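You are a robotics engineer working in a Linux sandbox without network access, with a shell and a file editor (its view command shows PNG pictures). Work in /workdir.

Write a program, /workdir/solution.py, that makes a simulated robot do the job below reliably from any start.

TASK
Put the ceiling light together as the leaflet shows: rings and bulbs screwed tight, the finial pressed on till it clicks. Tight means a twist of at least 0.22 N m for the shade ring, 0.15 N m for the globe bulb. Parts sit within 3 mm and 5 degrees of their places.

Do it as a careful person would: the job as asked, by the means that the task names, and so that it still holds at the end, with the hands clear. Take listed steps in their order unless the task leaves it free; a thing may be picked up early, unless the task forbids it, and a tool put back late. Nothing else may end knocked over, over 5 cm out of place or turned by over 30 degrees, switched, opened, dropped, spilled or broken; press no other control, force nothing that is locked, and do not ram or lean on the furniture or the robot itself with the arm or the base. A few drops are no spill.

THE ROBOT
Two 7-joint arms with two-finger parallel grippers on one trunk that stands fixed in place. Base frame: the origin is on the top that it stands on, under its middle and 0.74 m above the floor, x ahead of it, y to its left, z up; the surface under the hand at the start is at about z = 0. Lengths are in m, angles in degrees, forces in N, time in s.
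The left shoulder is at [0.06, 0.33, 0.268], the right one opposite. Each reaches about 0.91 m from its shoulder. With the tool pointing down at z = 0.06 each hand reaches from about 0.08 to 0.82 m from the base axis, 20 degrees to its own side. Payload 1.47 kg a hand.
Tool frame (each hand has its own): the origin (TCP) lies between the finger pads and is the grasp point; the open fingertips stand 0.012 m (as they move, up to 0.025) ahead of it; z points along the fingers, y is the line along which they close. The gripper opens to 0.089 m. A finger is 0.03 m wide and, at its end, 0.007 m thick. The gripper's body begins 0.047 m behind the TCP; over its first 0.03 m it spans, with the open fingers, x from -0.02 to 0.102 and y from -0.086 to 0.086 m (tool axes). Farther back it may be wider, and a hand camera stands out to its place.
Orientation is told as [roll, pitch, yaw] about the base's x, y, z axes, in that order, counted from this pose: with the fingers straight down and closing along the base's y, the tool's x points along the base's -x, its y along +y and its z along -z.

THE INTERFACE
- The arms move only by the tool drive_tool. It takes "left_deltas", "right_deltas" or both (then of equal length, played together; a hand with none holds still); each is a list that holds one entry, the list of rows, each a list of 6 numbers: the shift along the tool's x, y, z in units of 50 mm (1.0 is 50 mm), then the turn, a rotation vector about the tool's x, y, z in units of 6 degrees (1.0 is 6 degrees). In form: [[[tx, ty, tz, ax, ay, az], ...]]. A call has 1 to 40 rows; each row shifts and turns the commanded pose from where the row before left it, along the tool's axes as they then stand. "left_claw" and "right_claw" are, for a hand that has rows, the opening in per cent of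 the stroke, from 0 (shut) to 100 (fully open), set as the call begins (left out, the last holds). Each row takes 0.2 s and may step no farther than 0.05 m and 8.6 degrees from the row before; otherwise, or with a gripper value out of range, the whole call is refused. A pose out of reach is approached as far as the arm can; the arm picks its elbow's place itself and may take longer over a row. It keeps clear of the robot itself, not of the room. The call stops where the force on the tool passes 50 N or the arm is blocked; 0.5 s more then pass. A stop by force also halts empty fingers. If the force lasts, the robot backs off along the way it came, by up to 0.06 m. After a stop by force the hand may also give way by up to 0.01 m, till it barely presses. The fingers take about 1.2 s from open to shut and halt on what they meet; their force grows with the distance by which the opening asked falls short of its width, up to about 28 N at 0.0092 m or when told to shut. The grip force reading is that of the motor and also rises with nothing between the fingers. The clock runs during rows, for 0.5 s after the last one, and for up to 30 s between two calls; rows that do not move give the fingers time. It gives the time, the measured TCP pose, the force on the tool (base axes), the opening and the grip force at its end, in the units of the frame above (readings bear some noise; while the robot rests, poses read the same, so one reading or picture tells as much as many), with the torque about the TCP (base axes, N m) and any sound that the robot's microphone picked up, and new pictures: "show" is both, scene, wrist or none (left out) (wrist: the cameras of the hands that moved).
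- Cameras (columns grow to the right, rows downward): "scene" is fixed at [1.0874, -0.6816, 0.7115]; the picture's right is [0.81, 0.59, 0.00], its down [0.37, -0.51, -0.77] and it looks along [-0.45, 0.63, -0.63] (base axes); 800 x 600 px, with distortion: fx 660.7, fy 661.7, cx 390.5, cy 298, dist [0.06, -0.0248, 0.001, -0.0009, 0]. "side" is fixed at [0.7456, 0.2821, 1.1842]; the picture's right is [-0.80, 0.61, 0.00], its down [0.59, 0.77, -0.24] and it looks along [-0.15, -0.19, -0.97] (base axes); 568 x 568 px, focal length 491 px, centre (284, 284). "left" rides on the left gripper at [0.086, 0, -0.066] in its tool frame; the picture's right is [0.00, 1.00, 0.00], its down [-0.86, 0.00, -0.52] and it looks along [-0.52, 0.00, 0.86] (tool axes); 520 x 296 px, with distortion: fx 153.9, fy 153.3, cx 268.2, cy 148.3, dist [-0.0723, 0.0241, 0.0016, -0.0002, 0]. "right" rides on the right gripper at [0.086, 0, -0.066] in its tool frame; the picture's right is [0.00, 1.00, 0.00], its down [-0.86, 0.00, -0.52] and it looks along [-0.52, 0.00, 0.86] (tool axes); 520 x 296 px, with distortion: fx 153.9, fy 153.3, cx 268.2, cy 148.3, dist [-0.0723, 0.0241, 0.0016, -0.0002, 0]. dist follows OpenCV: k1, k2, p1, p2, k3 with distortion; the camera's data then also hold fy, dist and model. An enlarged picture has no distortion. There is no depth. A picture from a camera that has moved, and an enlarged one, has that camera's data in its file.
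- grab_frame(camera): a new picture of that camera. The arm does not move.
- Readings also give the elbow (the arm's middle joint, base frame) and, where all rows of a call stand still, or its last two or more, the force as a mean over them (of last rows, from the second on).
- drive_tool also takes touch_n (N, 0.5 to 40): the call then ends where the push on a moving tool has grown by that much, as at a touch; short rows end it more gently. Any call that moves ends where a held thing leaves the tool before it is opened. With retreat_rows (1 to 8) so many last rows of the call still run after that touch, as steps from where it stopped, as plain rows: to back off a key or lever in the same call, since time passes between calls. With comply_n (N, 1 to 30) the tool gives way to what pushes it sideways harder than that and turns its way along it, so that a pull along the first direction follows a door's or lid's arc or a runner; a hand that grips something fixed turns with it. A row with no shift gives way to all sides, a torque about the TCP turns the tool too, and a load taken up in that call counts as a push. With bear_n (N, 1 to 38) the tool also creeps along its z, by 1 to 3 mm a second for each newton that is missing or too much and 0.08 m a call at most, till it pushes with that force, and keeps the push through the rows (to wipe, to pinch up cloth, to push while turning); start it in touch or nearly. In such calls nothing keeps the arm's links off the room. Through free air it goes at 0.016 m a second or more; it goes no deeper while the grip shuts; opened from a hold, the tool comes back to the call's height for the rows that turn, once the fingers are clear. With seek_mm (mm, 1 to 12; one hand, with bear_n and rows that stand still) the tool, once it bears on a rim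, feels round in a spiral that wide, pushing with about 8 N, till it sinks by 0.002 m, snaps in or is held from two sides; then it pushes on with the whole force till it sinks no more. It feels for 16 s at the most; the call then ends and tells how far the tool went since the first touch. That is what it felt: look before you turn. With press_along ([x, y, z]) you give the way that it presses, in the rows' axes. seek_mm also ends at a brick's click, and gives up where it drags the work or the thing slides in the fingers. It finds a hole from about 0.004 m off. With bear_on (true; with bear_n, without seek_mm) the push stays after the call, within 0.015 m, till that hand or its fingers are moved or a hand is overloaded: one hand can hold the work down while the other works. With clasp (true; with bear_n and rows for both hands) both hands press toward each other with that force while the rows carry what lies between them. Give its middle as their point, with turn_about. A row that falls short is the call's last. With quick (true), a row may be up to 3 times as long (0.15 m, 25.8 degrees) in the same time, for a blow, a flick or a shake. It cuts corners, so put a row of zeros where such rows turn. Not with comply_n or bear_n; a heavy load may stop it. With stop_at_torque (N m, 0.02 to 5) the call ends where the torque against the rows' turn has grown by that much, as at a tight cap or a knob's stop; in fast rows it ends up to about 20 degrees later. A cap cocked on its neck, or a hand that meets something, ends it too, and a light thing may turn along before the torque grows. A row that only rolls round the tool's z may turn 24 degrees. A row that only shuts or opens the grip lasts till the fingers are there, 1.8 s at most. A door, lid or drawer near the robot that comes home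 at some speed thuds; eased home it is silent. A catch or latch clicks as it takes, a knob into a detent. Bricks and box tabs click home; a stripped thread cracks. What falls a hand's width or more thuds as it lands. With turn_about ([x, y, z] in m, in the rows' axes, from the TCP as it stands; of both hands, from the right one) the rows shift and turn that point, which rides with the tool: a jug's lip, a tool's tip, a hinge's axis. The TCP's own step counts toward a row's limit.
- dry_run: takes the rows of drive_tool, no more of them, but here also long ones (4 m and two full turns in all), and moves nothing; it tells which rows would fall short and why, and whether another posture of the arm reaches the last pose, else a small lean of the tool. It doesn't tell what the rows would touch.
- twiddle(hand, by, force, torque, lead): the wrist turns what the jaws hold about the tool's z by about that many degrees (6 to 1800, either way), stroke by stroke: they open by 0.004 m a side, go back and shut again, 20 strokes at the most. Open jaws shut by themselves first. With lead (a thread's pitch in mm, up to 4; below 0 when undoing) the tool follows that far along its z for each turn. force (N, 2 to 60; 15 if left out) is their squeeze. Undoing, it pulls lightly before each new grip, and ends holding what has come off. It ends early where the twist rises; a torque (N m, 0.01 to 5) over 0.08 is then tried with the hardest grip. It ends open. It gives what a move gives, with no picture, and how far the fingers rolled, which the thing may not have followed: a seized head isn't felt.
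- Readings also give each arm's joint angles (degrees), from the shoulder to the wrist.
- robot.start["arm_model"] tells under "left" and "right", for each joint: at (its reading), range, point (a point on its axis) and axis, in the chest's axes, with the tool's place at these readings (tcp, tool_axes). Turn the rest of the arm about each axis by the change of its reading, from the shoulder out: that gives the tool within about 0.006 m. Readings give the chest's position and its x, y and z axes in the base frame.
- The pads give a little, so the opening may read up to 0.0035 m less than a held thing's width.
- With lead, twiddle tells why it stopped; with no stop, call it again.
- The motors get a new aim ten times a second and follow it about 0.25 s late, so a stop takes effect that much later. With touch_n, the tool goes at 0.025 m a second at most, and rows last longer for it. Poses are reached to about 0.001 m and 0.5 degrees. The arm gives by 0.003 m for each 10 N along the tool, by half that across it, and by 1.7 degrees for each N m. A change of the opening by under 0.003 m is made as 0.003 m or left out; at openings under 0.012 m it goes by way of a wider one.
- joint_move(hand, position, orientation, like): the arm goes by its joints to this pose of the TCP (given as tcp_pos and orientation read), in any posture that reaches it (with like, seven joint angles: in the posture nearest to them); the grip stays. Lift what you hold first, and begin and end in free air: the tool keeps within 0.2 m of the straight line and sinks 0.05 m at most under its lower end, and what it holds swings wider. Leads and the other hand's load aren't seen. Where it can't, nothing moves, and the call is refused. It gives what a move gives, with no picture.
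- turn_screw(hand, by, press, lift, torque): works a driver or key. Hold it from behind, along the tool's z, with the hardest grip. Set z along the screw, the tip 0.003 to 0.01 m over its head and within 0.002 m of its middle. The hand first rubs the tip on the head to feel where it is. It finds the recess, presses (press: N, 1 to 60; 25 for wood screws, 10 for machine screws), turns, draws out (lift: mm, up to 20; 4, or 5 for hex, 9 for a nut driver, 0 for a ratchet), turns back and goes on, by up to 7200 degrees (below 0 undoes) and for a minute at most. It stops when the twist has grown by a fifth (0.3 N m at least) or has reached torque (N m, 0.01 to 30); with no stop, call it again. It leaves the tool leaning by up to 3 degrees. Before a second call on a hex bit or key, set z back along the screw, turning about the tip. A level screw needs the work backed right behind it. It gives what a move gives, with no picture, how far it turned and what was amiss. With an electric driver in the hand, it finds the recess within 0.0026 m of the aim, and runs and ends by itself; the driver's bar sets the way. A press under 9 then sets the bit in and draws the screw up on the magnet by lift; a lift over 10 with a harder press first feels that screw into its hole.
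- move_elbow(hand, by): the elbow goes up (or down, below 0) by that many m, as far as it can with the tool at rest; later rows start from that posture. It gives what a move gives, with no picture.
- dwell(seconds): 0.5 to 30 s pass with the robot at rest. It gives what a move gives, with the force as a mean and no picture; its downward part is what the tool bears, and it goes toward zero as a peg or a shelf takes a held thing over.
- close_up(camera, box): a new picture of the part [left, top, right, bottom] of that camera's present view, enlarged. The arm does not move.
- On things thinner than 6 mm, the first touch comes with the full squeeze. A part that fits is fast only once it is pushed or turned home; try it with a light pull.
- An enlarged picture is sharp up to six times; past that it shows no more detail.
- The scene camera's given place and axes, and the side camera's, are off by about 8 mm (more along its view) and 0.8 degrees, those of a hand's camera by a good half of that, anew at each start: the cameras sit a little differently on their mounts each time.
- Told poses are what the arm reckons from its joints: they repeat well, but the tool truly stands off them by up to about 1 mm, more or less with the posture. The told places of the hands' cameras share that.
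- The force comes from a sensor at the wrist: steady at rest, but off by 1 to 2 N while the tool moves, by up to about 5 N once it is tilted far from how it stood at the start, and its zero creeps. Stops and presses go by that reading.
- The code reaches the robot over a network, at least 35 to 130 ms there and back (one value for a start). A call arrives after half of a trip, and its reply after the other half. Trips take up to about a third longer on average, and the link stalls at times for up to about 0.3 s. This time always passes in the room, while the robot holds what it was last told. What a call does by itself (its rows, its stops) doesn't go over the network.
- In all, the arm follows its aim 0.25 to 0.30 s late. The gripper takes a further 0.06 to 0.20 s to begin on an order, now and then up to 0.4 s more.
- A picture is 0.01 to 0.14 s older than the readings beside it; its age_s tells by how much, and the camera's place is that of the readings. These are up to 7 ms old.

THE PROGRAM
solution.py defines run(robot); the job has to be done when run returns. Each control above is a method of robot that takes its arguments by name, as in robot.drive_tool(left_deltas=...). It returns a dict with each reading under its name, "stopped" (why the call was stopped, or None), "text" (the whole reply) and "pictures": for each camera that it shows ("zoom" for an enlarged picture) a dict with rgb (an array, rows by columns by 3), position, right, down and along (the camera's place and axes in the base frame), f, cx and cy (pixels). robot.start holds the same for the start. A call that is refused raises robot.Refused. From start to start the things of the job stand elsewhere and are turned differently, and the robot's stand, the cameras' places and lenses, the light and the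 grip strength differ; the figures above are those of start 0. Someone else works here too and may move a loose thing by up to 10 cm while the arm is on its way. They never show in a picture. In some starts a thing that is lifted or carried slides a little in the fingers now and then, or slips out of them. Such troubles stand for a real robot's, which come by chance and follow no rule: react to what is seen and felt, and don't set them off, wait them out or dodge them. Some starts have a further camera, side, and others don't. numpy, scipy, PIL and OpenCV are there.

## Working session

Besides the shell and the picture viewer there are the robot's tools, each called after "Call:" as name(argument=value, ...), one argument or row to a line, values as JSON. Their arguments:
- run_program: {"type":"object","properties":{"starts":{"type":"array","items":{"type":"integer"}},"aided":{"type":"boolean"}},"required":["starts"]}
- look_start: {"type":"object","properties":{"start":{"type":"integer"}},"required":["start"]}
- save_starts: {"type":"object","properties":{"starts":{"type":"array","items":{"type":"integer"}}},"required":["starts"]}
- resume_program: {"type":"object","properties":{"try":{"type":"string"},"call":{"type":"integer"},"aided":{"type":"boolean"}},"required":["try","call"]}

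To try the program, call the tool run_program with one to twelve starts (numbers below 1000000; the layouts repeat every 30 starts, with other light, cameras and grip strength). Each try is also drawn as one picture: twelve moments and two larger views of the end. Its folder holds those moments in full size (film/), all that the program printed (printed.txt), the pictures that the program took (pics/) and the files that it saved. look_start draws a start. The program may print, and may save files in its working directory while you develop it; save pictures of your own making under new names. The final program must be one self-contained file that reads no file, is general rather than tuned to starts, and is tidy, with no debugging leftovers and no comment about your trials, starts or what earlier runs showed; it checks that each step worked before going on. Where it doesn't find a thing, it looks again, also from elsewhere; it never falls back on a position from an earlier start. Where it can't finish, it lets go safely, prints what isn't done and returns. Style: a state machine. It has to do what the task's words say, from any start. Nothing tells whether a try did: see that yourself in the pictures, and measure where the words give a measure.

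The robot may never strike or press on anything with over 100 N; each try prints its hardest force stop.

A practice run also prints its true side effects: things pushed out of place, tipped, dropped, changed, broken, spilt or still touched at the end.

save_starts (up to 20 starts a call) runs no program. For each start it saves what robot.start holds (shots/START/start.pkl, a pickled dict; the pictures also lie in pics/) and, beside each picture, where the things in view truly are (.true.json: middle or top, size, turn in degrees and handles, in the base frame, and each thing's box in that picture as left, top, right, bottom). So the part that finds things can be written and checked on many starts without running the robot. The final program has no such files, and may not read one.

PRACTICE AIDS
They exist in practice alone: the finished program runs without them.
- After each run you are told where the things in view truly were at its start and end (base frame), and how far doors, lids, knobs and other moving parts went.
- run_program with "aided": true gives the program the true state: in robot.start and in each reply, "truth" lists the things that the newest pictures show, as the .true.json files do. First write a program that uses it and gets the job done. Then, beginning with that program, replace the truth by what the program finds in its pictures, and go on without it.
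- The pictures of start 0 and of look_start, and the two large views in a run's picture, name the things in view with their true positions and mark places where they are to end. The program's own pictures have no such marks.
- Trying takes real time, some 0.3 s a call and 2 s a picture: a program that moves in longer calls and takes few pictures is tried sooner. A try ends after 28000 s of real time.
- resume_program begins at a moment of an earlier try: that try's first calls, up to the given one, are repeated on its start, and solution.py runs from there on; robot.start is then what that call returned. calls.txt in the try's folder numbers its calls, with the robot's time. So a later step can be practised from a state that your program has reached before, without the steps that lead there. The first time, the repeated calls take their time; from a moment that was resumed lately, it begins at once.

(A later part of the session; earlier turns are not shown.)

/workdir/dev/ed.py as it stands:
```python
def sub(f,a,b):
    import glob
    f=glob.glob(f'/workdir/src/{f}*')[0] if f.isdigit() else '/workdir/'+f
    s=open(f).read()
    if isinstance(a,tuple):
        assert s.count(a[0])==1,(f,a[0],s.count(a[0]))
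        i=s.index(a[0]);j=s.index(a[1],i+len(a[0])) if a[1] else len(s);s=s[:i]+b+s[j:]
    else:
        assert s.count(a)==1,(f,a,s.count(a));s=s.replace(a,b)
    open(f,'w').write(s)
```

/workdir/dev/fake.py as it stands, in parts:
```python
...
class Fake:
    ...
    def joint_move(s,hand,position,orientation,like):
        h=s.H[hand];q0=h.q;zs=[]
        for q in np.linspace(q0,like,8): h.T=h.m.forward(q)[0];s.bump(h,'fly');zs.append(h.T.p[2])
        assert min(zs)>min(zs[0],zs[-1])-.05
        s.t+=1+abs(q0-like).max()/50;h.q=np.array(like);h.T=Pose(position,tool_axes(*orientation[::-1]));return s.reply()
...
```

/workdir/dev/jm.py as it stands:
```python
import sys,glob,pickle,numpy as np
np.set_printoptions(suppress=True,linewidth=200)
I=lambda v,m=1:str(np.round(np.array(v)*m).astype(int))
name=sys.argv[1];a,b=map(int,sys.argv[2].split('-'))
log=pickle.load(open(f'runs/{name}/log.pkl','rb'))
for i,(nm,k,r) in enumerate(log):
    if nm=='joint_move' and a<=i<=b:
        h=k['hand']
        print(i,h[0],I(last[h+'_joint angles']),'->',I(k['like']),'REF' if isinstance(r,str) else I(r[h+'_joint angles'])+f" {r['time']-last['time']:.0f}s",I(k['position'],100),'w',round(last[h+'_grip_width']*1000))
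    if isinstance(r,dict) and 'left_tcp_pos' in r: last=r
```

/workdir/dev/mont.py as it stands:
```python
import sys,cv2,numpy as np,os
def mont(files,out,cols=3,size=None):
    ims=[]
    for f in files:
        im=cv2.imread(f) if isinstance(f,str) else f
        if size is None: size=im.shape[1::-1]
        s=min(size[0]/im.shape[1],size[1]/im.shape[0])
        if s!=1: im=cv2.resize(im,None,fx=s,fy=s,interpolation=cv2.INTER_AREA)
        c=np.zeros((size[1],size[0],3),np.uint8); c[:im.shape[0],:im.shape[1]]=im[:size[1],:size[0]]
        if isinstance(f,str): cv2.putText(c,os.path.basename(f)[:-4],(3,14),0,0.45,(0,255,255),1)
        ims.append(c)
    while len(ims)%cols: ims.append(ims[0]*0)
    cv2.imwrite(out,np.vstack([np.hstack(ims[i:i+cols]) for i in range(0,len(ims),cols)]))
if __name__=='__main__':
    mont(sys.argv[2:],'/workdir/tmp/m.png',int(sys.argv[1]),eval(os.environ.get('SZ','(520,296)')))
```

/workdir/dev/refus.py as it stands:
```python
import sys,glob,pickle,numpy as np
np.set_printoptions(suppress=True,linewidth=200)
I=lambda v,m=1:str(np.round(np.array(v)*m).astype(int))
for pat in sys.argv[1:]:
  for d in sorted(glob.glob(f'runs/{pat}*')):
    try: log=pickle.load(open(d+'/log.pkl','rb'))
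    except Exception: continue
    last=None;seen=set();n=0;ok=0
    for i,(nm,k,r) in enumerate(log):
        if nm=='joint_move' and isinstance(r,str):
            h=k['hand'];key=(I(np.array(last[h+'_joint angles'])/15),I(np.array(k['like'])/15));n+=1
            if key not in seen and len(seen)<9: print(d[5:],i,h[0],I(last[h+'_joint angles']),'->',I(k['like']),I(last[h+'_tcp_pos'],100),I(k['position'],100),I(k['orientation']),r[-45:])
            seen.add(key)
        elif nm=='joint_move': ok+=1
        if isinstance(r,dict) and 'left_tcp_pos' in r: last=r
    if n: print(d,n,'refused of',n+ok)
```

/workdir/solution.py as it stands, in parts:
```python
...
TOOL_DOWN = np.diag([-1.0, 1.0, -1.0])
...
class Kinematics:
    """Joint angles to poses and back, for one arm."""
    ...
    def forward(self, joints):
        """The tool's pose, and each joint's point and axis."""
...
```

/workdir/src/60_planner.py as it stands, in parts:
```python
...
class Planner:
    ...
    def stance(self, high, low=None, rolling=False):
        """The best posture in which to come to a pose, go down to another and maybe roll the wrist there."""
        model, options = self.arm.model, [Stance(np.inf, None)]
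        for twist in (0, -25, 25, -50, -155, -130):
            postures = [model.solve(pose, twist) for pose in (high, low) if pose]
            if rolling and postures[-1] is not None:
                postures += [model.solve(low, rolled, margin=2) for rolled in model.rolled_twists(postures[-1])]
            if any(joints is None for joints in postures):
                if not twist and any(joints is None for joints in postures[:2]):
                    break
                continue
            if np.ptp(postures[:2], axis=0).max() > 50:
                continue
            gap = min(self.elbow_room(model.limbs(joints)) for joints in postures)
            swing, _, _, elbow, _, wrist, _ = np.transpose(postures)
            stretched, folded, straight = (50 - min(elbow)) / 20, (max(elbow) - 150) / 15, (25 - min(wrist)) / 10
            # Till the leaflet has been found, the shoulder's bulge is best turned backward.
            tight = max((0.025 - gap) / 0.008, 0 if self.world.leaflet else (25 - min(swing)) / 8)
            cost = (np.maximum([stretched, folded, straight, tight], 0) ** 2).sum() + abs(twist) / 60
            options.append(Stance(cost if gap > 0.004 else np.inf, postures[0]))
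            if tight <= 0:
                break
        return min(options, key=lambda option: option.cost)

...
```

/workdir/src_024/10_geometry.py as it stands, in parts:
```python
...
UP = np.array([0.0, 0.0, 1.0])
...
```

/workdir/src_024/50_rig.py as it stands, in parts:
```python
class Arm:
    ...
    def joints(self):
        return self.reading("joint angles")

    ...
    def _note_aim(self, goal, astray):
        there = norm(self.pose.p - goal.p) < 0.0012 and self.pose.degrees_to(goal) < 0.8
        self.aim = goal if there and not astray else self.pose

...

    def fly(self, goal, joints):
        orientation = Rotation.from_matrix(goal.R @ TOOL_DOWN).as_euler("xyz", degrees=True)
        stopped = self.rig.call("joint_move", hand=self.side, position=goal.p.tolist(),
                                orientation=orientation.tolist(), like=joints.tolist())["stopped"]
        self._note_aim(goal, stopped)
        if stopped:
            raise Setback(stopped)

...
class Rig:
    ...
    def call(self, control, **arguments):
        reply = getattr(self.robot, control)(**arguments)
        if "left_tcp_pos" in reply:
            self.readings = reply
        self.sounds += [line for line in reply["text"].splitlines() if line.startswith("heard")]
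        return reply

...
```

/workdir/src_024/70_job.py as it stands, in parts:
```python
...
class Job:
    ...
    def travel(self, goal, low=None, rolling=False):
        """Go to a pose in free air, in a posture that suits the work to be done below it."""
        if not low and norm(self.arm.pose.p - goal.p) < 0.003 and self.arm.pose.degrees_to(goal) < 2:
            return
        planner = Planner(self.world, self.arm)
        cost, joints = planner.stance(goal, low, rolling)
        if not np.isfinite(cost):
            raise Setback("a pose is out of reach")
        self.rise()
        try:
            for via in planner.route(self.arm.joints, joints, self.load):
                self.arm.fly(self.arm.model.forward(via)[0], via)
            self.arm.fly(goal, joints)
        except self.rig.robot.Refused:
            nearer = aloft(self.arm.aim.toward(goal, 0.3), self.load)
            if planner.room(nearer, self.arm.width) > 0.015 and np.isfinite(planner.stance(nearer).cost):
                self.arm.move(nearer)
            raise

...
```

```bash
cd /workdir
sed -n 385,389p runs/024_start30/calls.txt | cut -c1-150; python - <<'E'
import pickle
log=pickle.load(open('runs/024_start30/log.pkl','rb'))
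print(log[387][2])
E
cat dev/build.sh
cat > dev/mkx1.py <<'E'
import pickle,sys,glob
log=pickle.load(open(f'runs/{sys.argv[1]}/log.pkl','rb'))
s=''.join(open(f).read() for f in sorted(glob.glob('src/*.py')))
s+=f'''
MODEL={log[0][2]['arm_model']['left']!r}
CHEST={log[0][2]['chest position']!r}
GOAL={log[int(sys.argv[2])][1]['like']!r}
'''+'''
def run(robot):
    m=Kinematics(MODEL,np.array(CHEST));q=np.array(robot.start['left_joint angles']);goal=np.array(GOAL)
    def fly(j,like=True):
        g=m.forward(j)[0];o=Rotation.from_matrix(g.R @ TOOL_DOWN).as_euler("xyz", degrees=True)
        try: r=robot.joint_move(hand='left',position=g.p.tolist(),orientation=o.tolist(),**(dict(like=j.tolist()) if like else {}))
        except robot.Refused as e: print('  REF',j.round(),g.p.round(2),str(e)[-50:]);return None
        print('ok',j.round(),np.round(r['left_joint angles']),g.p.round(2),r['time']);return np.array(r['left_joint angles'])
    q0=q
    print(q,robot.start['left_grip_width'])
    for rnd in range(4):
        for f in (1,.85,.7,.55,.4,.25,.1):
            n=fly(q+(goal-q)*f)
            if n is not None: q=n;break
        if f==1 or n is None: break
    print('back');fly(q0)
'''
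open('solution.py','w').write(s)
E
python dev/mkx1.py 024_start30 387
```

```text
385 638.0 s dwell
386 638.1 s close_up
387 641.7 s drive_tool
388 643.7 s dwell
389 643.8 s close_up
it found no way there; nothing moved
cd /workdir; cat src/*.py > solution.py; [ "$1" = final ] || cat dev/trace.py $1 >> solution.py; python3 -m py_compile solution.py; wc -l solution.py
```

```bash
cd /workdir; python - <<'E'
import pickle
for n,i in (('024_start30',386),('024_start30',153),('024_start6',331)):
    log=pickle.load(open(f'runs/{n}/log.pkl','rb'))
    print(n,[(j,log[j][0],log[j][2].get('time') if isinstance(log[j][2],dict) else None) for j in range(i,i+4)])
E
grep joint_move runs/024_start30/calls.txt | sed -n 28,40p
```

```text
024_start30 [(386, 'joint_move', 633.9), (387, 'joint_move', None), (388, 'drive_tool', 635.9), (389, 'dwell', 638.0)]
024_start30 [(153, 'drive_tool', 249.9), (154, 'drive_tool', 252.3), (155, 'close_up', None), (156, 'joint_move', None)]
024_start6 [(331, 'drive_tool', 497.6), (332, 'drive_tool', 500.0), (333, 'close_up', None), (334, 'joint_move', None)]
220 355.9 s joint_move
232 370.0 s joint_move
244 389.5 s joint_move
261 412.2 s joint_move
273 426.5 s joint_move
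285 444.6 s joint_move
286 448.1 s joint_move
298 462.8 s joint_move
299 464.2 s joint_move
300 465.5 s joint_move
301 467.0 s joint_move
313 508.4 s joint_move
325 523.6 s joint_move
```

```bash
cd /workdir; grep -E " (633\.9|634\.0) s" runs/024_start30/calls.txt;  grep -E " 252\.[34] s" runs/024_start30/calls.txt; grep -E " 500\.[01] s" runs/024_start6/calls.txt
```

```text
383 633.9 s joint_move
154 252.3 s drive_tool
155 252.3 s close_up
326 500.0 s drive_tool
327 500.0 s close_up
```

Call:
resume_program(
  try="024_start30",
  call=383,
)

```text
start 30: the program ran to its end; ended at 637 s after 8 calls; force stops 0; side effects: cl ring2 is still touched; picture: runs/025_start30/film.png
truly, at the start (base frame, m): socket sleeve middle [0.677, -0.224, 0.029], turned -97.0 degrees; enamel shade middle [0.67, -0.354, 0.028], turned -174.0 degrees; socket sleeve middle [0.579, -0.155, 0.029], turned 167.0 degrees; enamel shade middle [0.412, -0.362, 0.028], turned 81.0 degrees; socket sleeve middle [0.498, -0.208, 0.029], turned 48.0 degrees; enamel shade middle [0.436, 0.458, 0.028], turned -39.0 degrees; stem tube middle [0.425, -0.185, 0.053], turned 90.0 degrees; shade ring middle [0.574, 0.323, 0.02], turned 4.0 degrees; shade ring middle [0.569, 0.421, 0.02], turned 92.0 degrees; shade ring middle [0.68, 0.325, 0.02], turned 90.0 degrees; globe bulb middle [0.431, 0.211, 0.031], turned -75.0 degrees; globe bulb middle [0.565, 0.235, 0.05], turned 90.0 degrees; globe bulb middle [0.498, 0.268, 0.031], turned 66.0 degrees; finial middle [0.67, 0.461, 0.023], turned -35.0 degrees; lamp canopy middle [0.55, 0.03, 0.068], turned 90.0 degrees; lamp work board middle [0.555, 0.03, 0.015], turned 90.0 degrees
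truly, at the end (base frame, m): socket sleeve middle [0.599, 0.111, 0.049], turned 158.0 degrees; enamel shade middle [0.458, 0.031, 0.081], turned -38.0 degrees; socket sleeve middle [0.457, 0.03, 0.049], turned 165.0 degrees; enamel shade middle [0.597, -0.051, 0.082], turned 22.0 degrees; socket sleeve middle [0.597, -0.052, 0.049], turned 94.0 degrees; enamel shade middle [0.599, 0.111, 0.082], turned -30.0 degrees; stem tube middle [0.551, 0.03, 0.073], turned 94.0 degrees; shade ring middle [0.574, 0.323, 0.02], turned 4.0 degrees; shade ring middle [0.457, 0.03, 0.077], turned 112.0 degrees; shade ring middle [0.598, 0.111, 0.18], turned 29.0 degrees; globe bulb middle [0.431, 0.211, 0.031], turned -75.0 degrees; globe bulb middle [0.565, 0.235, 0.05], turned 90.0 degrees; globe bulb middle [0.498, 0.268, 0.031], turned 66.0 degrees; finial middle [0.551, 0.03, 0.131], turned 115.0 degrees; lamp canopy middle [0.551, 0.03, 0.068], turned 90.0 degrees; lamp work board middle [0.555, 0.03, 0.015], turned 90.0 degrees
[104.9  -5.1 -91.4 112.6  -2.6  43.6  -3.5] 0.0511
  REF [ 61.  31. -50.  92.  26.  69. 140.] [0.6  0.11 0.2 ] it found no way there; nothing moved
  REF [ 68.  26. -56.  95.  21.  65. 119.] [0.6  0.12 0.24] it found no way there; nothing moved
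  REF [ 74.  20. -62.  98.  17.  61.  97.] [0.61 0.14 0.28] it found no way there; nothing moved
  REF [ 81.  15. -69. 101.  13.  57.  76.] [0.61 0.15 0.31] it found no way there; nothing moved
  REF [ 87.   9. -75. 104.   9.  54.  54.] [0.61 0.17 0.32] it found no way there; nothing moved
ok [ 94.   4. -81. 107.   4.  50.  32.] [ 93.   3. -80. 108.   3.  50.  34.] [0.61 0.19 0.33] 633.6
ok [ 61.  31. -50.  92.  26.  69. 140.] [ 60.  31. -48.  92.  24.  68. 141.] [0.6  0.11 0.2 ] 636.5
back
  REF [105.  -5. -91. 113.  -3.  44.  -4.] [0.61 0.21 0.3 ] it found no way there; nothing moved
```

```bash
cd /workdir
python - <<'E'
s=open('solution.py').read()
i=s.index("    for rnd in range(4)")
s=s[:i]+'''    T=np.array([87,9,-75,104,9,54,54.])
    for idx in ([0,1,2,3,4,5],[0,1,2],[3,4,5,6],[6],[1],[0,2],[0,1,2,6],[0,1,2,3,6]):
        j=q0.copy();j[idx]=T[idx];print(idx)
        if fly(j) is not None and fly(q0) is None: fly((j+q0)/2);fly(q0)
    for d in (-25,15):
        print('shift',d);e=np.array([d,0,0,0,0,0,0])
        if fly(q0+e) is not None:
            if fly(T+e) is not None: fly(q0+e)
            fly(q0)
'''
open('solution.py','w').write(s)
E
```

```text
(no output)
```

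Call:
resume_program(
  try="024_start30",
  call=383,
)

```text
start 30: the program ran to its end; ended at 662 s after 22 calls; force stops 0; side effects: cl ring2 is still touched; picture: runs/026_start30/film.png
truly, at the start (base frame, m): socket sleeve middle [0.677, -0.224, 0.029], turned -97.0 degrees; enamel shade middle [0.67, -0.354, 0.028], turned -174.0 degrees; socket sleeve middle [0.579, -0.155, 0.029], turned 167.0 degrees; enamel shade middle [0.412, -0.362, 0.028], turned 81.0 degrees; socket sleeve middle [0.498, -0.208, 0.029], turned 48.0 degrees; enamel shade middle [0.436, 0.458, 0.028], turned -39.0 degrees; stem tube middle [0.425, -0.185, 0.053], turned 90.0 degrees; shade ring middle [0.574, 0.323, 0.02], turned 4.0 degrees; shade ring middle [0.569, 0.421, 0.02], turned 92.0 degrees; shade ring middle [0.68, 0.325, 0.02], turned 90.0 degrees; globe bulb middle [0.431, 0.211, 0.031], turned -75.0 degrees; globe bulb middle [0.565, 0.235, 0.05], turned 90.0 degrees; globe bulb middle [0.498, 0.268, 0.031], turned 66.0 degrees; finial middle [0.67, 0.461, 0.023], turned -35.0 degrees; lamp canopy middle [0.55, 0.03, 0.068], turned 90.0 degrees; lamp work board middle [0.555, 0.03, 0.015], turned 90.0 degrees
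truly, at the end (base frame, m): socket sleeve middle [0.599, 0.111, 0.049], turned 158.0 degrees; enamel shade middle [0.458, 0.031, 0.081], turned -38.0 degrees; socket sleeve middle [0.457, 0.03, 0.049], turned 165.0 degrees; enamel shade middle [0.597, -0.051, 0.082], turned 22.0 degrees; socket sleeve middle [0.597, -0.052, 0.049], turned 94.0 degrees; enamel shade middle [0.599, 0.111, 0.082], turned -30.0 degrees; stem tube middle [0.551, 0.03, 0.073], turned 94.0 degrees; shade ring middle [0.574, 0.323, 0.02], turned 4.0 degrees; shade ring middle [0.457, 0.03, 0.077], turned 112.0 degrees; shade ring middle [0.615, 0.205, 0.288], turned -121.0 degrees; globe bulb middle [0.431, 0.211, 0.031], turned -75.0 degrees; globe bulb middle [0.565, 0.235, 0.05], turned 90.0 degrees; globe bulb middle [0.498, 0.268, 0.031], turned 66.0 degrees; finial middle [0.551, 0.03, 0.131], turned 115.0 degrees; lamp canopy middle [0.551, 0.03, 0.068], turned 90.0 degrees; lamp work board middle [0.555, 0.03, 0.015], turned 90.0 degrees
[104.9  -5.1 -91.4 112.6  -2.6  43.6  -3.5] 0.0511
[0, 1, 2, 3, 4, 5]
ok [ 87.   9. -75. 104.   9.  54.  -4.] [ 84.   8. -71. 104.   7.  54.  -2.] [0.61 0.18 0.33] 632.9
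ok [105.  -5. -91. 113.  -3.  44.  -4.] [105.  -6. -92. 113.  -4.  44.  -3.] [0.61 0.21 0.3 ] 634.1
[0, 1, 2]
ok [ 87.   9. -75. 113.  -3.  44.  -4.] [ 86.   8. -74. 113.  -4.  43.  -3.] [0.62 0.21 0.28] 635.3
ok [105.  -5. -91. 113.  -3.  44.  -4.] [107.  -6. -93. 112.  -4.  44.  -3.] [0.61 0.21 0.3 ] 636.5
[3, 4, 5, 6]
ok [105.  -5. -91. 104.   9.  54.  54.] [105.  -6. -91. 104.   8.  54.  55.] [0.61 0.18 0.36] 638.6
ok [105.  -5. -91. 113.  -3.  44.  -4.] [106.  -6. -92. 113.  -4.  44.  -2.] [0.61 0.21 0.3 ] 640.7
[6]
ok [105.  -5. -91. 113.  -3.  44.  54.] [105.  -5. -91. 113.  -3.  43.  54.] [0.61 0.21 0.3 ] 642.6
ok [105.  -5. -91. 113.  -3.  44.  -4.] [104.  -6. -91. 113.  -4.  44.  -3.] [0.61 0.21 0.3 ] 644.5
[1]
ok [105.   9. -91. 113.  -3.  44.  -4.] [105.   9. -92. 113.  -3.  43.  -3.] [0.61 0.2  0.31] 645.6
ok [105.  -5. -91. 113.  -3.  44.  -4.] [105.  -6. -91. 113.  -4.  43.  -3.] [0.61 0.21 0.3 ] 646.7
[0, 2]
ok [ 87.  -5. -75. 113.  -3.  44.  -4.] [ 85.  -4. -73. 113.  -1.  44.  -4.] [0.62 0.22 0.32] 647.9
ok [105.  -5. -91. 113.  -3.  44.  -4.] [105.  -6. -91. 113.  -4.  44.  -3.] [0.61 0.21 0.3 ] 649.1
[0, 1, 2, 6]
ok [ 87.   9. -75. 113.  -3.  44.  54.] [ 85.   8. -73. 113.  -4.  43.  55.] [0.62 0.21 0.28] 651.1
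ok [105.  -5. -91. 113.  -3.  44.  -4.] [104.  -6. -90. 113.  -4.  43.  -3.] [0.61 0.21 0.3 ] 653.0
[0, 1, 2, 3, 6]
ok [ 87.   9. -75. 104.  -3.  44.  54.] [ 87.   9. -75. 104.  -2.  44.  54.] [0.65 0.19 0.36] 655.0
ok [105.  -5. -91. 113.  -3.  44.  -4.] [105.  -6. -91. 113.  -4.  43.  -2.] [0.61 0.21 0.3 ] 656.9
shift -25
ok [ 80.  -5. -91. 113.  -3.  44.  -4.] [ 80.  -6. -92. 112.  -4.  44.  -3.] [0.61 0.45 0.3 ] 658.3
  REF [ 62.   9. -75. 104.   9.  54.  54.] [0.62 0.42 0.33] it found no way there; nothing moved
ok [105.  -5. -91. 113.  -3.  44.  -4.] [105.  -6. -91. 113.  -4.  44.  -2.] [0.61 0.21 0.3 ] 659.7
shift 15
ok [120.  -5. -91. 113.  -3.  44.  -4.] [121.  -6. -92. 112.  -4.  44.  -2.] [0.56 0.07 0.3 ] 661.0
  REF [102.   9. -75. 104.   9.  54.  54.] [0.55 0.04 0.33] it found no way there; nothing moved
ok [105.  -5. -91. 113.  -3.  44.  -4.] [106.  -5. -92. 112.  -3.  44.  -3.] [0.61 0.21 0.3 ] 662.2
```

```bash
cd /workdir; sh dev/build.sh; cat dev/lib.py | head -20; cat > dev/tiltrule.py <<'E'
exec(open('/workdir/dev/lib.py').read())
import sys
rows=[]
ang=lambda a,b:np.degrees(np.arccos(np.clip((a*b).sum(-1),-1,1)))
def feat(m,a,b):
    T=[m.forward(q)[0] for q in np.linspace(a,b,21)];u=np.array([t.R[2] for t in T]);z=np.array([t.R[:,2] for t in T])
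    tilt=ang(z,-UP)
    return dict(ends=ang(u[0],u[-1]),from0=ang(u,u[0]).max(),near=np.minimum(ang(u,u[0]),ang(u,u[-1])).max(),over=ang(u,u[0]).max()-ang(u[0],u[-1]),ell=(ang(u,u[0])+ang(u,u[-1])).max()-ang(u[0],u[-1]),t0=tilt[0],t1=tilt[-1],tmax=tilt.max())
for d in sorted(glob.glob('/workdir/runs/02[014]_*')):
    log=pickle.load(open(d+'/log.pkl','rb'))
    M={h:Kinematics(log[0][2]['arm_model'][h],np.array(log[0][2]['chest position'])) for h in('left','right')}
    for i,(nm,k,r) in enumerate(log):
        if nm=='joint_move':
            h=k['hand'];held=last[h+'_grasp_force']>8
            if held or isinstance(r,str): rows.append((d[14:],i,isinstance(r,str),held,feat(M[h],np.array(last[h+'_joint angles']),np.array(k['like']))))
        if isinstance(r,dict) and 'left_tcp_pos' in r: last=r
    if d.endswith('024_start30'):
        S=np.array([105,-5,-91,113,-3,44,-4.]);T=np.array([87,9,-75,104,9,54,54.])
        for idx in ([0,1,2,3,4,5],[3,4,5,6],[6],[0,1,2,6],[0,1,2,3,6],list(range(7))):
            j=S.copy();j[idx]=T[idx];print(idx,{k:round(v) for k,v in feat(M['left'],S,j).items()})
pickle.dump(rows,open('/workdir/tmp/tilt.pkl','wb'))
seen=set()
for r in rows:
    f={k:round(v) for k,v in r[4].items()};key=tuple(v//4 for v in f.values())
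    if r[2] and key not in seen: print(*r[:4],*f.values());seen.add(key)
ok=[r[4] for r in rows if not r[2]]
print(len(ok),{k:np.percentile([f[k] for f in ok],[50,90,99,100]).round() for k in ok[0]})
E
OMP_NUM_THREADS=1 python dev/tiltrule.py
```

```text
1871 solution.py
import json,glob,pickle,os,sys,time
for f in sorted(glob.glob('/workdir/src/*.py')): exec(compile(open(f).read(),f,'exec'))
sys.path.insert(0,'/workdir/dev')
from mont import mont
np.set_printoptions(precision=2,suppress=True,linewidth=200)
def loadpic(f):
    p=json.load(open(f[:-4]+'.json')); p['rgb']=np.ascontiguousarray(cv2.imread(f)[:,:,::-1]); return p
def overlay(view,bodies,others=(),k=1,found=False,blinds=False):
    im=cv2.resize(np.ascontiguousarray(np.clip(view.raw*view.camera.gain,0,255).astype(np.uint8)[:,:,::-1]),None,fx=k,fy=k,interpolation=cv2.INTER_CUBIC)
    if blinds:
        m=view.expected(view.grid(3),[])[1]==ROBOT
        im[::3*k,::3*k][m]=(255,0,255)
    for i,b in enumerate(bodies):
        if not view.may_show(b): continue
        e=Edges(view,b,list(bodies[:i])+list(bodies[i+1:])+list(others),0.001)
        px=view.project(b.pose.outward(e.local))
        m=e.misses(b.pose)
        for p,q,s,mm in zip(px,e.found,e.strength,m):
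            c=(0,255,0) if s>0.28 and abs(mm)<1.3 else (0,0,255)
            x,y=((q if found else p)+0.5)*k
[0, 1, 2, 3, 4, 5] {'ends': 4, 'from0': 4, 'near': 2, 'over': 0, 'ell': 0, 't0': 23, 't1': 20, 'tmax': 23}
[3, 4, 5, 6] {'ends': 33, 'from0': 33, 'near': 17, 'over': 0, 'ell': 2, 't0': 23, 't1': 25, 'tmax': 25}
[6] {'ends': 22, 'from0': 22, 'near': 11, 'over': 0, 'ell': 1, 't0': 23, 't1': 23, 'tmax': 23}
[0, 1, 2, 6] {'ends': 9, 'from0': 9, 'near': 4, 'over': 0, 'ell': 0, 't0': 23, 't1': 23, 'tmax': 23}
[0, 1, 2, 3, 6] {'ends': 16, 'from0': 16, 'near': 8, 'over': 0, 'ell': 0, 't0': 23, 't1': 31, 'tmax': 31}
[0, 1, 2, 3, 4, 5, 6] {'ends': 19, 'from0': 19, 'near': 10, 'over': 0, 'ell': 1, 't0': 23, 't1': 20, 'tmax': 23}
020_start4 206 True True 83 83 49 0 17 30 54 54
020_start4 209 True True 83 83 46 0 12 30 53 53
020_start5 505 True True 48 48 24 0 2 60 39 60
020_start8 641 True True 56 56 29 0 2 60 24 60
020_start8 665 True True 68 68 35 0 3 34 71 71
024_start30 156 True True 97 97 48 0 5 50 47 50
024_start30 160 True True 67 67 34 0 2 22 46 46
024_start30 164 True True 47 47 25 0 5 4 46 46
024_start30 387 True True 24 27 19 2 15 24 1 24
024_start30 391 True True 20 20 18 0 17 20 1 23
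024_start30 395 True True 16 16 16 0 20 15 1 21
024_start30 425 True True 20 20 12 0 11 19 1 22
024_start30 429 True True 15 15 14 0 19 14 1 20
024_start30 455 True True 24 24 17 0 11 24 1 24
024_start30 459 True True 20 20 14 0 13 19 1 22
024_start30 492 True True 19 19 12 0 12 18 1 22
024_start30 496 True True 14 14 11 0 17 14 1 20
024_start30 521 True True 24 24 15 0 6 24 1 24
024_start30 525 True True 18 18 11 0 11 18 1 22
024_start6 143 True True 42 42 21 0 1 0 42 42
024_start6 147 True True 32 32 16 0 1 29 61 61
024_start6 151 True True 28 28 14 0 1 49 77 77
024_start6 334 True True 1 18 17 17 34 0 1 18
024_start6 338 True True 1 12 12 11 23 0 1 12
024_start6 342 True True 1 9 9 8 17 0 1 10
024_start6 370 True True 1 7 6 6 13 0 1 7
024_start6 374 True True 1 6 6 5 10 1 1 6
024_start6 398 True True 0 11 11 10 21 0 0 11
537 {'ends': array([  1.,  60.,  95., 100.]), 'from0': array([  1.,  60.,  95., 100.]), 'near': array([ 1., 30., 58., 64.]), 'over': array([ 0.,  2.,  6., 10.]), 'ell': array([ 0.,  8., 30., 35.]), 't0': array([ 0., 38., 50., 63.]), 't1': array([ 1., 47., 86., 95.]), 'tmax': array([ 3., 50., 86., 95.])}
```

```bash
cd /workdir; grep -n "\.fly(" src/*.py; python - <<'E'
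exec(open('dev/ed.py').read())
sub('50',('    def fly(self, goal, joints):','        self._note_aim(goal, stopped)\n        if stopped:'),'''    def fly(self, joints, goal=None, splits=4):
        """Go by the joints to this posture. A wide swing with a load may be refused: then go in shorter legs."""
        goal = goal or self.model.forward(joints)[0]
        orientation = Rotation.from_matrix(goal.R @ TOOL_DOWN).as_euler("xyz", degrees=True)
        try:
            stopped = self.rig.call("joint_move", hand=self.side, position=goal.p.tolist(),
                                    orientation=orientation.tolist(), like=joints.tolist())["stopped"]
        except self.rig.robot.Refused:
            if not splits:
                raise
            self.fly((self.joints + joints) / 2, None, splits - 1)
            self.fly(joints, goal, splits - 1)
            return
''')
sub('70','''                self.arm.fly(self.arm.model.forward(via)[0], via)
            self.arm.fly(goal, joints)''','''                self.arm.fly(via)
            self.arm.fly(joints, goal)''')
sub('60','+ abs(twist) / 60','+ (twist / 50) ** 2')
E
sed -n '/def fly/,/def holds/p' src/50_rig.py; grep -n "fly" dev/*.py
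python - <<'E'
s=open('dev/mkx1.py').read()
i=s.index("    for rnd in range(4)");j=s.index("'''\nopen(")
s=s[:i]+'''    cur=[q]
    def go(j,n=4):
        r=fly(j)
        if r is not None: cur[0]=r;return
        if not n: raise SystemExit
        go((cur[0]+j)/2,n-1);go(j,n-1)
    go(goal);print('back');go(q0)
'''+s[j:]
open('dev/mkx1.py','w').write(s)
E
python dev/mkx1.py 024_start6 334
```

```text
src/70_job.py:74:                self.arm.fly(self.arm.model.forward(via)[0], via)
src/70_job.py:75:            self.arm.fly(goal, joints)
    def fly(self, joints, goal=None, splits=4):
        """Go by the joints to this posture. A wide swing with a load may be refused: then go in shorter legs."""
        goal = goal or self.model.forward(joints)[0]
        orientation = Rotation.from_matrix(goal.R @ TOOL_DOWN).as_euler("xyz", degrees=True)
        try:
            stopped = self.rig.call("joint_move", hand=self.side, position=goal.p.tolist(),
                                    orientation=orientation.tolist(), like=joints.tolist())["stopped"]
        except self.rig.robot.Refused:
            if not splits:
                raise
            self.fly((self.joints + joints) / 2, None, splits - 1)
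            self.fly(joints, goal, splits - 1)
            return
        self._note_aim(goal, stopped)
        if stopped:
            raise Setback(stopped)

    def holds(self, thing):
dev/fake.py:44:        for q in np.linspace(q0,like,8): h.T=h.m.forward(q)[0];s.bump(h,'fly');zs.append(h.T.p[2])
dev/mkx1.py:11:    def fly(j,like=True):
dev/mkx1.py:20:            n=fly(q+(goal-q)*f)
dev/mkx1.py:23:    print('back');fly(q0)
```

Call:
resume_program(
  try="024_start6",
  call=327,
)

```text
start 6: the program ran to its end; ended at 509 s after 10 calls; force stops 0; side effects: cl ring2 is still touched; picture: runs/027_start6/film.png
truly, at the start (base frame, m): socket sleeve middle [0.724, -0.083, 0.029], turned -160.0 degrees; enamel shade middle [0.674, -0.398, 0.028], turned -53.0 degrees; socket sleeve middle [0.599, -0.243, 0.029], turned 176.0 degrees; enamel shade middle [0.41, -0.331, 0.028], turned 159.0 degrees; socket sleeve middle [0.682, -0.238, 0.029], turned -129.0 degrees; enamel shade middle [0.418, 0.376, 0.028], turned -143.0 degrees; stem tube middle [0.425, -0.185, 0.053], turned 90.0 degrees; shade ring middle [0.595, 0.325, 0.02], turned 90.0 degrees; shade ring middle [0.589, 0.468, 0.02], turned 156.0 degrees; shade ring middle [0.68, 0.325, 0.02], turned 90.0 degrees; globe bulb middle [0.665, 0.235, 0.05], turned 90.0 degrees; globe bulb middle [0.565, 0.235, 0.05], turned 90.0 degrees; globe bulb middle [0.423, 0.236, 0.031], turned -1.0 degrees; finial middle [0.719, 0.399, 0.023], turned -51.0 degrees; light leaflet middle [0.204, 0.045, 0.133], turned 99.0 degrees; lamp canopy middle [0.55, 0.03, 0.068], turned 90.0 degrees
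truly, at the end (base frame, m): socket sleeve middle [0.598, 0.11, 0.049], turned -131.0 degrees; enamel shade middle [0.457, 0.03, 0.082], turned 66.0 degrees; socket sleeve middle [0.598, -0.052, 0.049], turned -155.0 degrees; enamel shade middle [0.598, -0.052, 0.082], turned 97.0 degrees; socket sleeve middle [0.456, 0.029, 0.049], turned -69.0 degrees; enamel shade middle [0.599, 0.111, 0.082], turned 141.0 degrees; stem tube middle [0.551, 0.03, 0.073], turned 48.0 degrees; shade ring middle [0.595, 0.325, 0.02], turned 90.0 degrees; shade ring middle [0.589, 0.468, 0.02], turned 156.0 degrees; shade ring middle [0.681, 0.324, 0.18], turned 90.0 degrees; globe bulb middle [0.665, 0.235, 0.05], turned 90.0 degrees; globe bulb middle [0.565, 0.235, 0.05], turned 90.0 degrees; globe bulb middle [0.423, 0.236, 0.031], turned -1.0 degrees; finial middle [0.551, 0.029, 0.131], turned -127.0 degrees; lamp canopy middle [0.551, 0.029, 0.068], turned 90.0 degrees; lamp work board middle [0.555, 0.03, 0.015], turned 90.0 degrees
[ 149.8  -39.  -135.1   77.8  -27.4   74.3   75.5] 0.0526
  REF [ 85.  10. -50. 114.   9.  59. 150.] [0.46 0.03 0.2 ] it found no way there; nothing moved
ok [117. -14. -93.  96.  -9.  67. 113.] [118. -14. -93.  96.  -8.  67. 112.] [0.58 0.16 0.37] 499.1
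  REF [ 85.  10. -50. 114.   9.  59. 150.] [0.46 0.03 0.2 ] it found no way there; nothing moved
ok [101.  -2. -72. 105.   0.  63. 131.] [ 97.  -2. -68. 105.   1.  63. 130.] [0.52 0.07 0.33] 500.5
ok [ 85.  10. -50. 114.   9.  59. 150.] [ 82.  10. -47. 114.   8.  59. 150.] [0.46 0.03 0.2 ] 502.5
back
  REF [ 150.  -39. -135.   78.  -27.   74.   76.] [0.68 0.33 0.2 ] it found no way there; nothing moved
  REF [116. -15. -91.  96. -10.  67. 113.] [0.58 0.16 0.38] it found no way there; nothing moved
ok [ 99.  -3. -69. 105.  -1.  63. 132.] [ 94.  -2. -64. 105.  -0.  62. 132.] [0.52 0.07 0.33] 504.6
ok [116. -15. -91.  96. -10.  67. 113.] [116. -14. -92.  96.  -8.  66. 112.] [0.58 0.16 0.38] 506.1
ok [ 150.  -39. -135.   78.  -27.   74.   76.] [ 148.  -40. -131.   78.  -30.   75.   77.] [0.68 0.33 0.2 ] 508.5
```

```bash
cd /workdir; sh dev/build.sh; python dev/show.py 024 17 10 31 32 33 35 37 38 39 42 | cut -c1-260 | head -120
```

```text
1880 solution.py
===== 024_start10 twists 0.81 0.37 0.56 0.24 0.28 0.27
#202 shade r 425,-388,27 t0 l15 f0.5/.64 f0.8/.49! L0.8/.67 L1.8/.59 ins0.7 l15 chk0.3,1.2 t0.0/.67 n7
#227 shade r 642,-402,27 t0 l15 f0.7/.68 f0.7/.47! L1.0/.72 L0.4/.64 ins1.8 l15 chk0.7,1.2 t0.0/.65 n8
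#405 bulb l 666,235,50 t0 l0 f1.4/.87 f1.4/.84 L0.7/.87 L0.1/.60 ins0.2 l2 TT12:0.24 reg!0.51 chk1.4,0.6 t0.0/.91 n12
#522 bulb l 530,245,31 t78 l50 f2.2/.82 f2.4/.86 !#533 carry the globe bulb doesn't show in the fingers found!e bulb 530,245,31 e0.8
#572 bulb l 602,112,117 t0 l0 f1.7/.78 f1.4/.78 TT15:0.27 chk0.5,0.3 t0.0/.87 n14 !The light is put together. !cpu 214.241624369 sim 992.3
===== 024_start17 twists 0.3 0.59 0.53 0.24 0.24 0.25
#56 sleeve r 589,-186,29 t0 l0 f0.8/.77 f1.5/.74 L2.6/.41! L1.3/.87 ins0.5 l1 chk0.3,-0.4 t0.0/.66 n2
#173 shade l 467,385,27 t0 l15 f0.2/.64 f0.4/.49! L0.4/.68 L0.2/.68 ins1.0 l14 chk1.0,1.5 t0.0/.72 n6
#246 ring l 681,325,20 t0 l0 f0.4/.75 f1.1/.68 L0.3/.76 L1.4/.48! ins2.1 l2 TT5:0.3 chk0.5,-0.4 t0.0/.47 n9
#394 bulb l 435,260,31 t78 l50 f2.1/.80 f2.2/.85 L2.7/.40! reg!0.53 L0.5/.88 ins1.1 l32 chk0.6,8.2 t0.0/.85 n11
#418 bulb l 455,35,117 t0 l0 f1.1/.74 f0.9/.76 reg!0.50 TT13:0.24 chk0.9,0.5 t0.0/.81 n12
#487 bulb l 598,112,117 t0 l0 f1.3/.73 f1.2/.73 reg!0.54 TT9:0.24 reg!0.48 chk0.8,0.5 t0.0/.70 n13
#528 bulb l 356,279,19 t78 l0 f1.4/.74 f1.4/.67 found!e bulb 457,389,31 e0.9
#570 bulb r 592,-55,116 t0 l0 f0.5/.78 f0.7/.80 reg!0.47 TT12:0.25 chk1.3,1.0 t0.0/.75 n14 !The light is put together. !cpu 184.939146552 sim 959.8
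===== 024_start31 twists 0.66 0.76 0.71 0.26 0.26 0.29
#130 finial l 681,362,28 t0 l0 f0.6/.54 f1.0/.28! L1.1/.71 L1.0/.76 ins2.0 l0 chk0.5,1.6 t0.0/.66 n4 press snap chk0.3,-0.4 t0.0/.69 n5
#224 shade r 666,-470,25 t15 l8 f1.1/.55 f1.2/.49! L0.9/.66 L0.3/.61 ins1.0 l14 chk0.3,2.3 t0.0/.64 n8
#294 ring l 653,433,16 t20 l20 f1.8/.55 f2.6/.48! L1.6/.72 L0.1/.45! seek![0.0007, 0.0004, -0.0002] ins0.2 l1 TT14:0.76 chk1.1,0.0 t0.0/.52 n10
#466 bulb l 565,185,50 t0 l0 f0.4/.72 f1.6/.22! L0.4/.76 L0.4/.70 ins1.2 l1 TT8:0.26 chk1.6,1.5 t0.0/.78 n13
#510 bulb l 665,185,50 t0 l0 f0.9/.71 f1.6/.30! L0.4/.73 L0.4/.66 ins0.9 l0 TT10:0.29 reg!0.51 chk1.4,1.7 t0.0/.57 n14 !The light is put together. !cpu 172.056118743 sim 918.0
===== 024_start32 twists 0.56 0.68 0.73 0.21 0.27 0.25
#32 sleeve r 506,-186,29 t0 l0 f0.7/.80 fNone/.00! !#32 approach the socket sleeve doesn't lie as it did found!sleeve 466,-136,29 e0.8
#147 finial l 723,411,24 t112 l50 f4.1/.78 f4.4/.59 L0.5/.92 L1.8/.66 seek![-0.0008, 0.0007, -0.0082 ins0.1 l49 chk0.6,1.6 t0.0/.69 n4 press snap chk1.1,-1.0 t0.0/.75 n5
#196 shade l 431,415,27 t0 l15 f1.2/.56 f0.3/.48! L0.9/.67 L0.8/.56 ins1.1 l14 chk0.3,1.1 t0.0/.70 n6
#445 bulb l 664,234,50 t0 l0 f1.1/.92 f0.9/.89 L0.7/.88 L0.7/.83 ins0.7 l1 TT13:0.21 reg!0.53 chk0.7,-0.1 t0.0/.67 n12
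#593 bulb r 595,-55,116 t0 l0 f1.4/.73 f1.7/.72 TT13:0.25 chk0.7,0.3 t0.0/.83 n14 !The light is put together. !cpu 286.300086001 sim 1079.4
===== 024_start33 twists 0.68 0.6 0.57 0.25 0.23 0.25
 survey !found enamel shade at [ 652.2 -378.5   27.2] err [ 3.2  1.5 -0.8] tilt 0.0/0 sup 0.68 !found socket sleeve at [ 721.6 -196.2   29. ] err [2.6 1.8 0. ] tilt 0.0/0 sup 0.39 leaflet 1 missing [0, 0, 0, 0, 0, 0]
#131 finial l 684,451,23 t93 l50 f1.9/.68 f2.0/.71 L2.4/.68 L1.4/.55 seek![0.0012, 0.0, -0.0001]'] ins1.8 l47 chk1.3,1.3 t0.0/.66 n4 press snap chk0.4,0.2 t0.0/.67 n5
#230 shade r 652,-378,27 t0 l15 f1.9/.60 f2.5/.47! L1.2/.69 L0.5/.58 ins-0.3 l16 chk0.5,1.2 t0.0/.67 n8
#254 ring l 680,326,20 t0 l0 f0.9/.72 f1.8/.70 L1.2/.73 L1.0/.44! ins0.2 l1 TT5:0.68 chk0.0,-0.2 t0.0/.52 n9
#353 ring l 596,324,20 t0 l0 f0.2/.55 f1.0/.64 L0.6/.69 L0.9/.63 ins-0.1 l0 TT6:0.57 chk0.4,-0.5 t0.0/.44 n11!
#401 bulb l 664,236,50 t0 l0 f0.4/.91 f0.5/.78 L0.5/.85 L1.5/.53 ins0.2 l1 TT12:0.25 reg!0.48 chk1.3,0.7 t0.0/.84 n12
#450 bulb l 413,290,31 t78 l40 f2.5/.86 f2.2/.87 L3.0/.39! L1.9/.40! ins-7.3 l38 chk0.5,-0.2 t0.0/.86 n12
#474 bulb l 601,109,109 t0 l0 f0.3/.83 f0.7/.78 L0.6/.59 reg!0.54 L0.8/.57 ins0.1 l1 TT12:0.23 chk0.4,0.2 t0.0/.72 n13
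#547 bulb l 602,110,116 t0 l0 f0.4/.73 f0.4/.72 TT9:0.25 chk0.5,0.5 t0.0/.76 n14 !The light is put together. !cpu 202.361878252 sim 972.4
===== 024_start35 twists 0.74 0.58 0.69 0.26 0.27 0.25
#225 shade r 646,-393,27 t0 l15 f1.1/.69 f0.4/.48! L1.3/.46! L1.2/.59 ins0.9 l16 chk1.3,1.2 t0.0/.67 n8
#250 ring l 681,325,20 t0 l0 f1.0/.71 f1.4/.62 L0.6/.72 L0.5/.37! ins0.4 l1 TT4:0.74 chk0.4,0.6 t0.0/.54 n9
#447 bulb l 391,266,29 t68 l30 f1.9/.85 f2.2/.85 L1.6/.57 L2.7/.69 seek![-0.0039, 0.0025, -0.0119 ins2.1 l41 reg!0.53 chk1.5,8.0 t0.0/.54 n12
#473 bulb r 594,-52,117 t0 l0 f0.8/.64 f0.8/.63 TT9:0.27 reg!0.47 chk0.9,1.0 t0.0/.80 n13
#544 bulb l 456,33,116 t0 l0 f0.2/.74 f0.3/.76 reg!0.51 TT9:0.25 reg!0.54 chk0.6,0.5 t0.0/.81 n14 !The light is put together. !cpu 218.888016529 sim 1002.7
===== 024_start37 twists 0.56 0.46 0.69 0.26 0.24 0.21
#56 sleeve r 682,-160,29 t0 l0 f0.4/.82 f0.4/.73 L0.2/.86 L0.3/.81 seek![-0.0025, -0.0056, -0.001 ins-0.2 l1 chk1.1,0.3 t0.0/.65 n2
#177 shade l 428,381,27 t0 l15 f0.4/.54 f1.0/.47! L0.4/.69 L0.2/.52 ins0.7 l14 chk0.3,1.5 t0.0/.58 n6
#571 bulb l 596,113,116 t0 l0 f0.5/.77 f0.4/.72 TT15:0.21 chk0.5,0.7 t0.0/.86 n14 !The light is put together. !cpu 199.797879833 sim 1004.7
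===== 024_start38 twists 0.62 0.77 0.69 0.24 0.27 0.26
 survey !found enamel shade at [ 375.1 -353.9   24.9] err [-2.9  1.1 -1.1] tilt 14.7/16 sup 0.69 leaflet 1 missing [0, 0, 0, 0, 0, 0]
#129 finial l 706,262,23 t93 l40 f1.5/.66 f1.2/.68 !#140stopped in row 5 (left hand): the held thing left the tool; the commanded pose is now the measured one'] !#138 grasp stopped in row 5 (left hand): the held thing left the tool; the commanded pose is now t
#148 finial l 705,265,23 t93 l10 f0.8/.37! f1.4/.33! L0.8/.56 L1.1/.59 ins1.9 l74 chk1.8,3.1 t0.0/.60 n4 press snap chk0.1,0.4 t0.0/.71 n5
#242 shade r 656,-370,27 t0 l15 f1.5/.71 f1.5/.63 !#253stopped in row 8 (right hand): the held thing left the tool; the commanded pose is now the measured one'] !#251 grasp stopped in row 8 (right hand): the held thing left the tool; the commanded pose is now 
#260 shade r 604,-421,25 t14 l23 f1.3/.73 f1.9/.67 L0.4/.72 L1.6/.47! ins-0.0 l13 chk0.3,1.5 t0.0/.54 n8
#436 bulb l 524,221,31 t78 l50 f2.5/.87 f2.7/.92 !#447 carry the globe bulb doesn't show in the fingers found!e bulb 524,221,31 e2.3
#611 bulb l 524,221,31 t78 l50 f3.1/.90 f3.7/.93 !#622 carry the globe bulb doesn't show in the fingers found!e bulb 525,221,31 e1.4
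#661 bulb l 597,112,116 t0 l0 f0.9/.70 f1.0/.69 TT13:0.26 chk0.4,0.3 t0.0/.78 n14 !The light is put together. !cpu 259.156643986 sim 1152.5
===== 024_start39 twists 0.46 0.55 0.73 0.25 0.25 0.22
#130 finial l 682,334,23 t93 l0 f0.1/.71 f0.8/.42! L1.8/.75 L2.7/.67 seek![0.0013, -0.0007, -0.0005 ins-1.0 l93 chk1.1,1.3 t0.0/.51 n4 press snap chk0.2,0.2 t0.0/.70 n5
#260 ring l 593,449,16 t0 l0 f0.7/.62 f1.1/.61 L0.7/.27! L1.5/.45! ins0.4 l19 chk0.5,9.1 t0.0/.69 n8
#437 bulb l 364,233,21 t78 l40 f3.8/.63 f2.3/.68 L1.5/.57 L5.5/.80 seek![0.0034, 0.0046, -0.0107] ins1.8 l47 chk1.1,8.4 t0.0/.87 n11
#602 bulb l 458,-13,117 t0 l0 f0.7/.70 f0.6/.70 reg!0.51 TT18:0.22 chk0.2,0.4 t0.0/.81 n14 !The light is put together. !cpu 237.08338028 sim 1072.3
===== 024_start42 twists 0.64 0.67 0.48 0.26 0.27 0.24
 survey !found enamel shade at [ 613.3 -406.    27.2] err [-1.7 -3.  -0.8] tilt 0.0/0 sup 0.76 !found enamel shade at [ 323.6 -365.9   24.8] err [-3.4 -2.9 -1.2] tilt 14.5/15 sup 0.72 !found socket sleeve at [ 618.9 -238.3   29. ] err [-1.1 -3.3  0. ] tilt 0.0
#132 finial l 650,340,23 t93 l10 f0.4/.25! f0.3/.81 L1.9/.66 L2.1/.67 seek![-0.0003, -0.004, -0.0007 ins-2.2 l84 chk2.9,-1.8 t0.0/.25 n4! press snap chk1.1,-1.3 t0.0/.41 n5!
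#255 ring l 631,274,20 t0 l0 f0.5/.70 f1.4/.66 L0.7/.76 reg!0.53 L0.9/.46! ins0.7 l1 TT17:0.64 chk0.4,0.0 t0.0/.54 n9
#315 ring l 558,403,20 t0 l0 f0.5/.70 f1.6/.72 L0.8/.83 reg!0.46 L0.4/.55 ins1.4 l1 TT6:0.67 chk0.6,-0.4 t0.0/.51 n10
#362 ring l 546,274,20 t0 l0 f0.5/.69 f1.6/.63 L0.2/.75 reg!0.53 L0.5/.63 ins0.2 l0 TT5:0.48 chk0.3,-0.1 t0.0/.51 n11
#477 bulb l 616,184,50 t0 l0 f0.6/.81 f1.0/.72 L0.6/.78 L0.6/.57 ins2.2 l0 TT15:0.27 reg!0.49 chk0.7,0.8 t0.0/.73 n13
#528 bulb l 354,202,31 t78 l0 f0.7/.80 f1.0/.76 L0.8/.77 reg!0.47 L1.6/.44! ins1.7 l78 reg!0.45 chk1.0,8.4 t0.0/.74 n13
#556 bulb l 549,61,118 t0 l0 f0.2/.76 f0.4/.74 TT7:0.24 reg!0.53 chk0.4,0.9 t0.0/.79 n14 !The light is put together. !cpu 277.112901468 sim 1036.0
```

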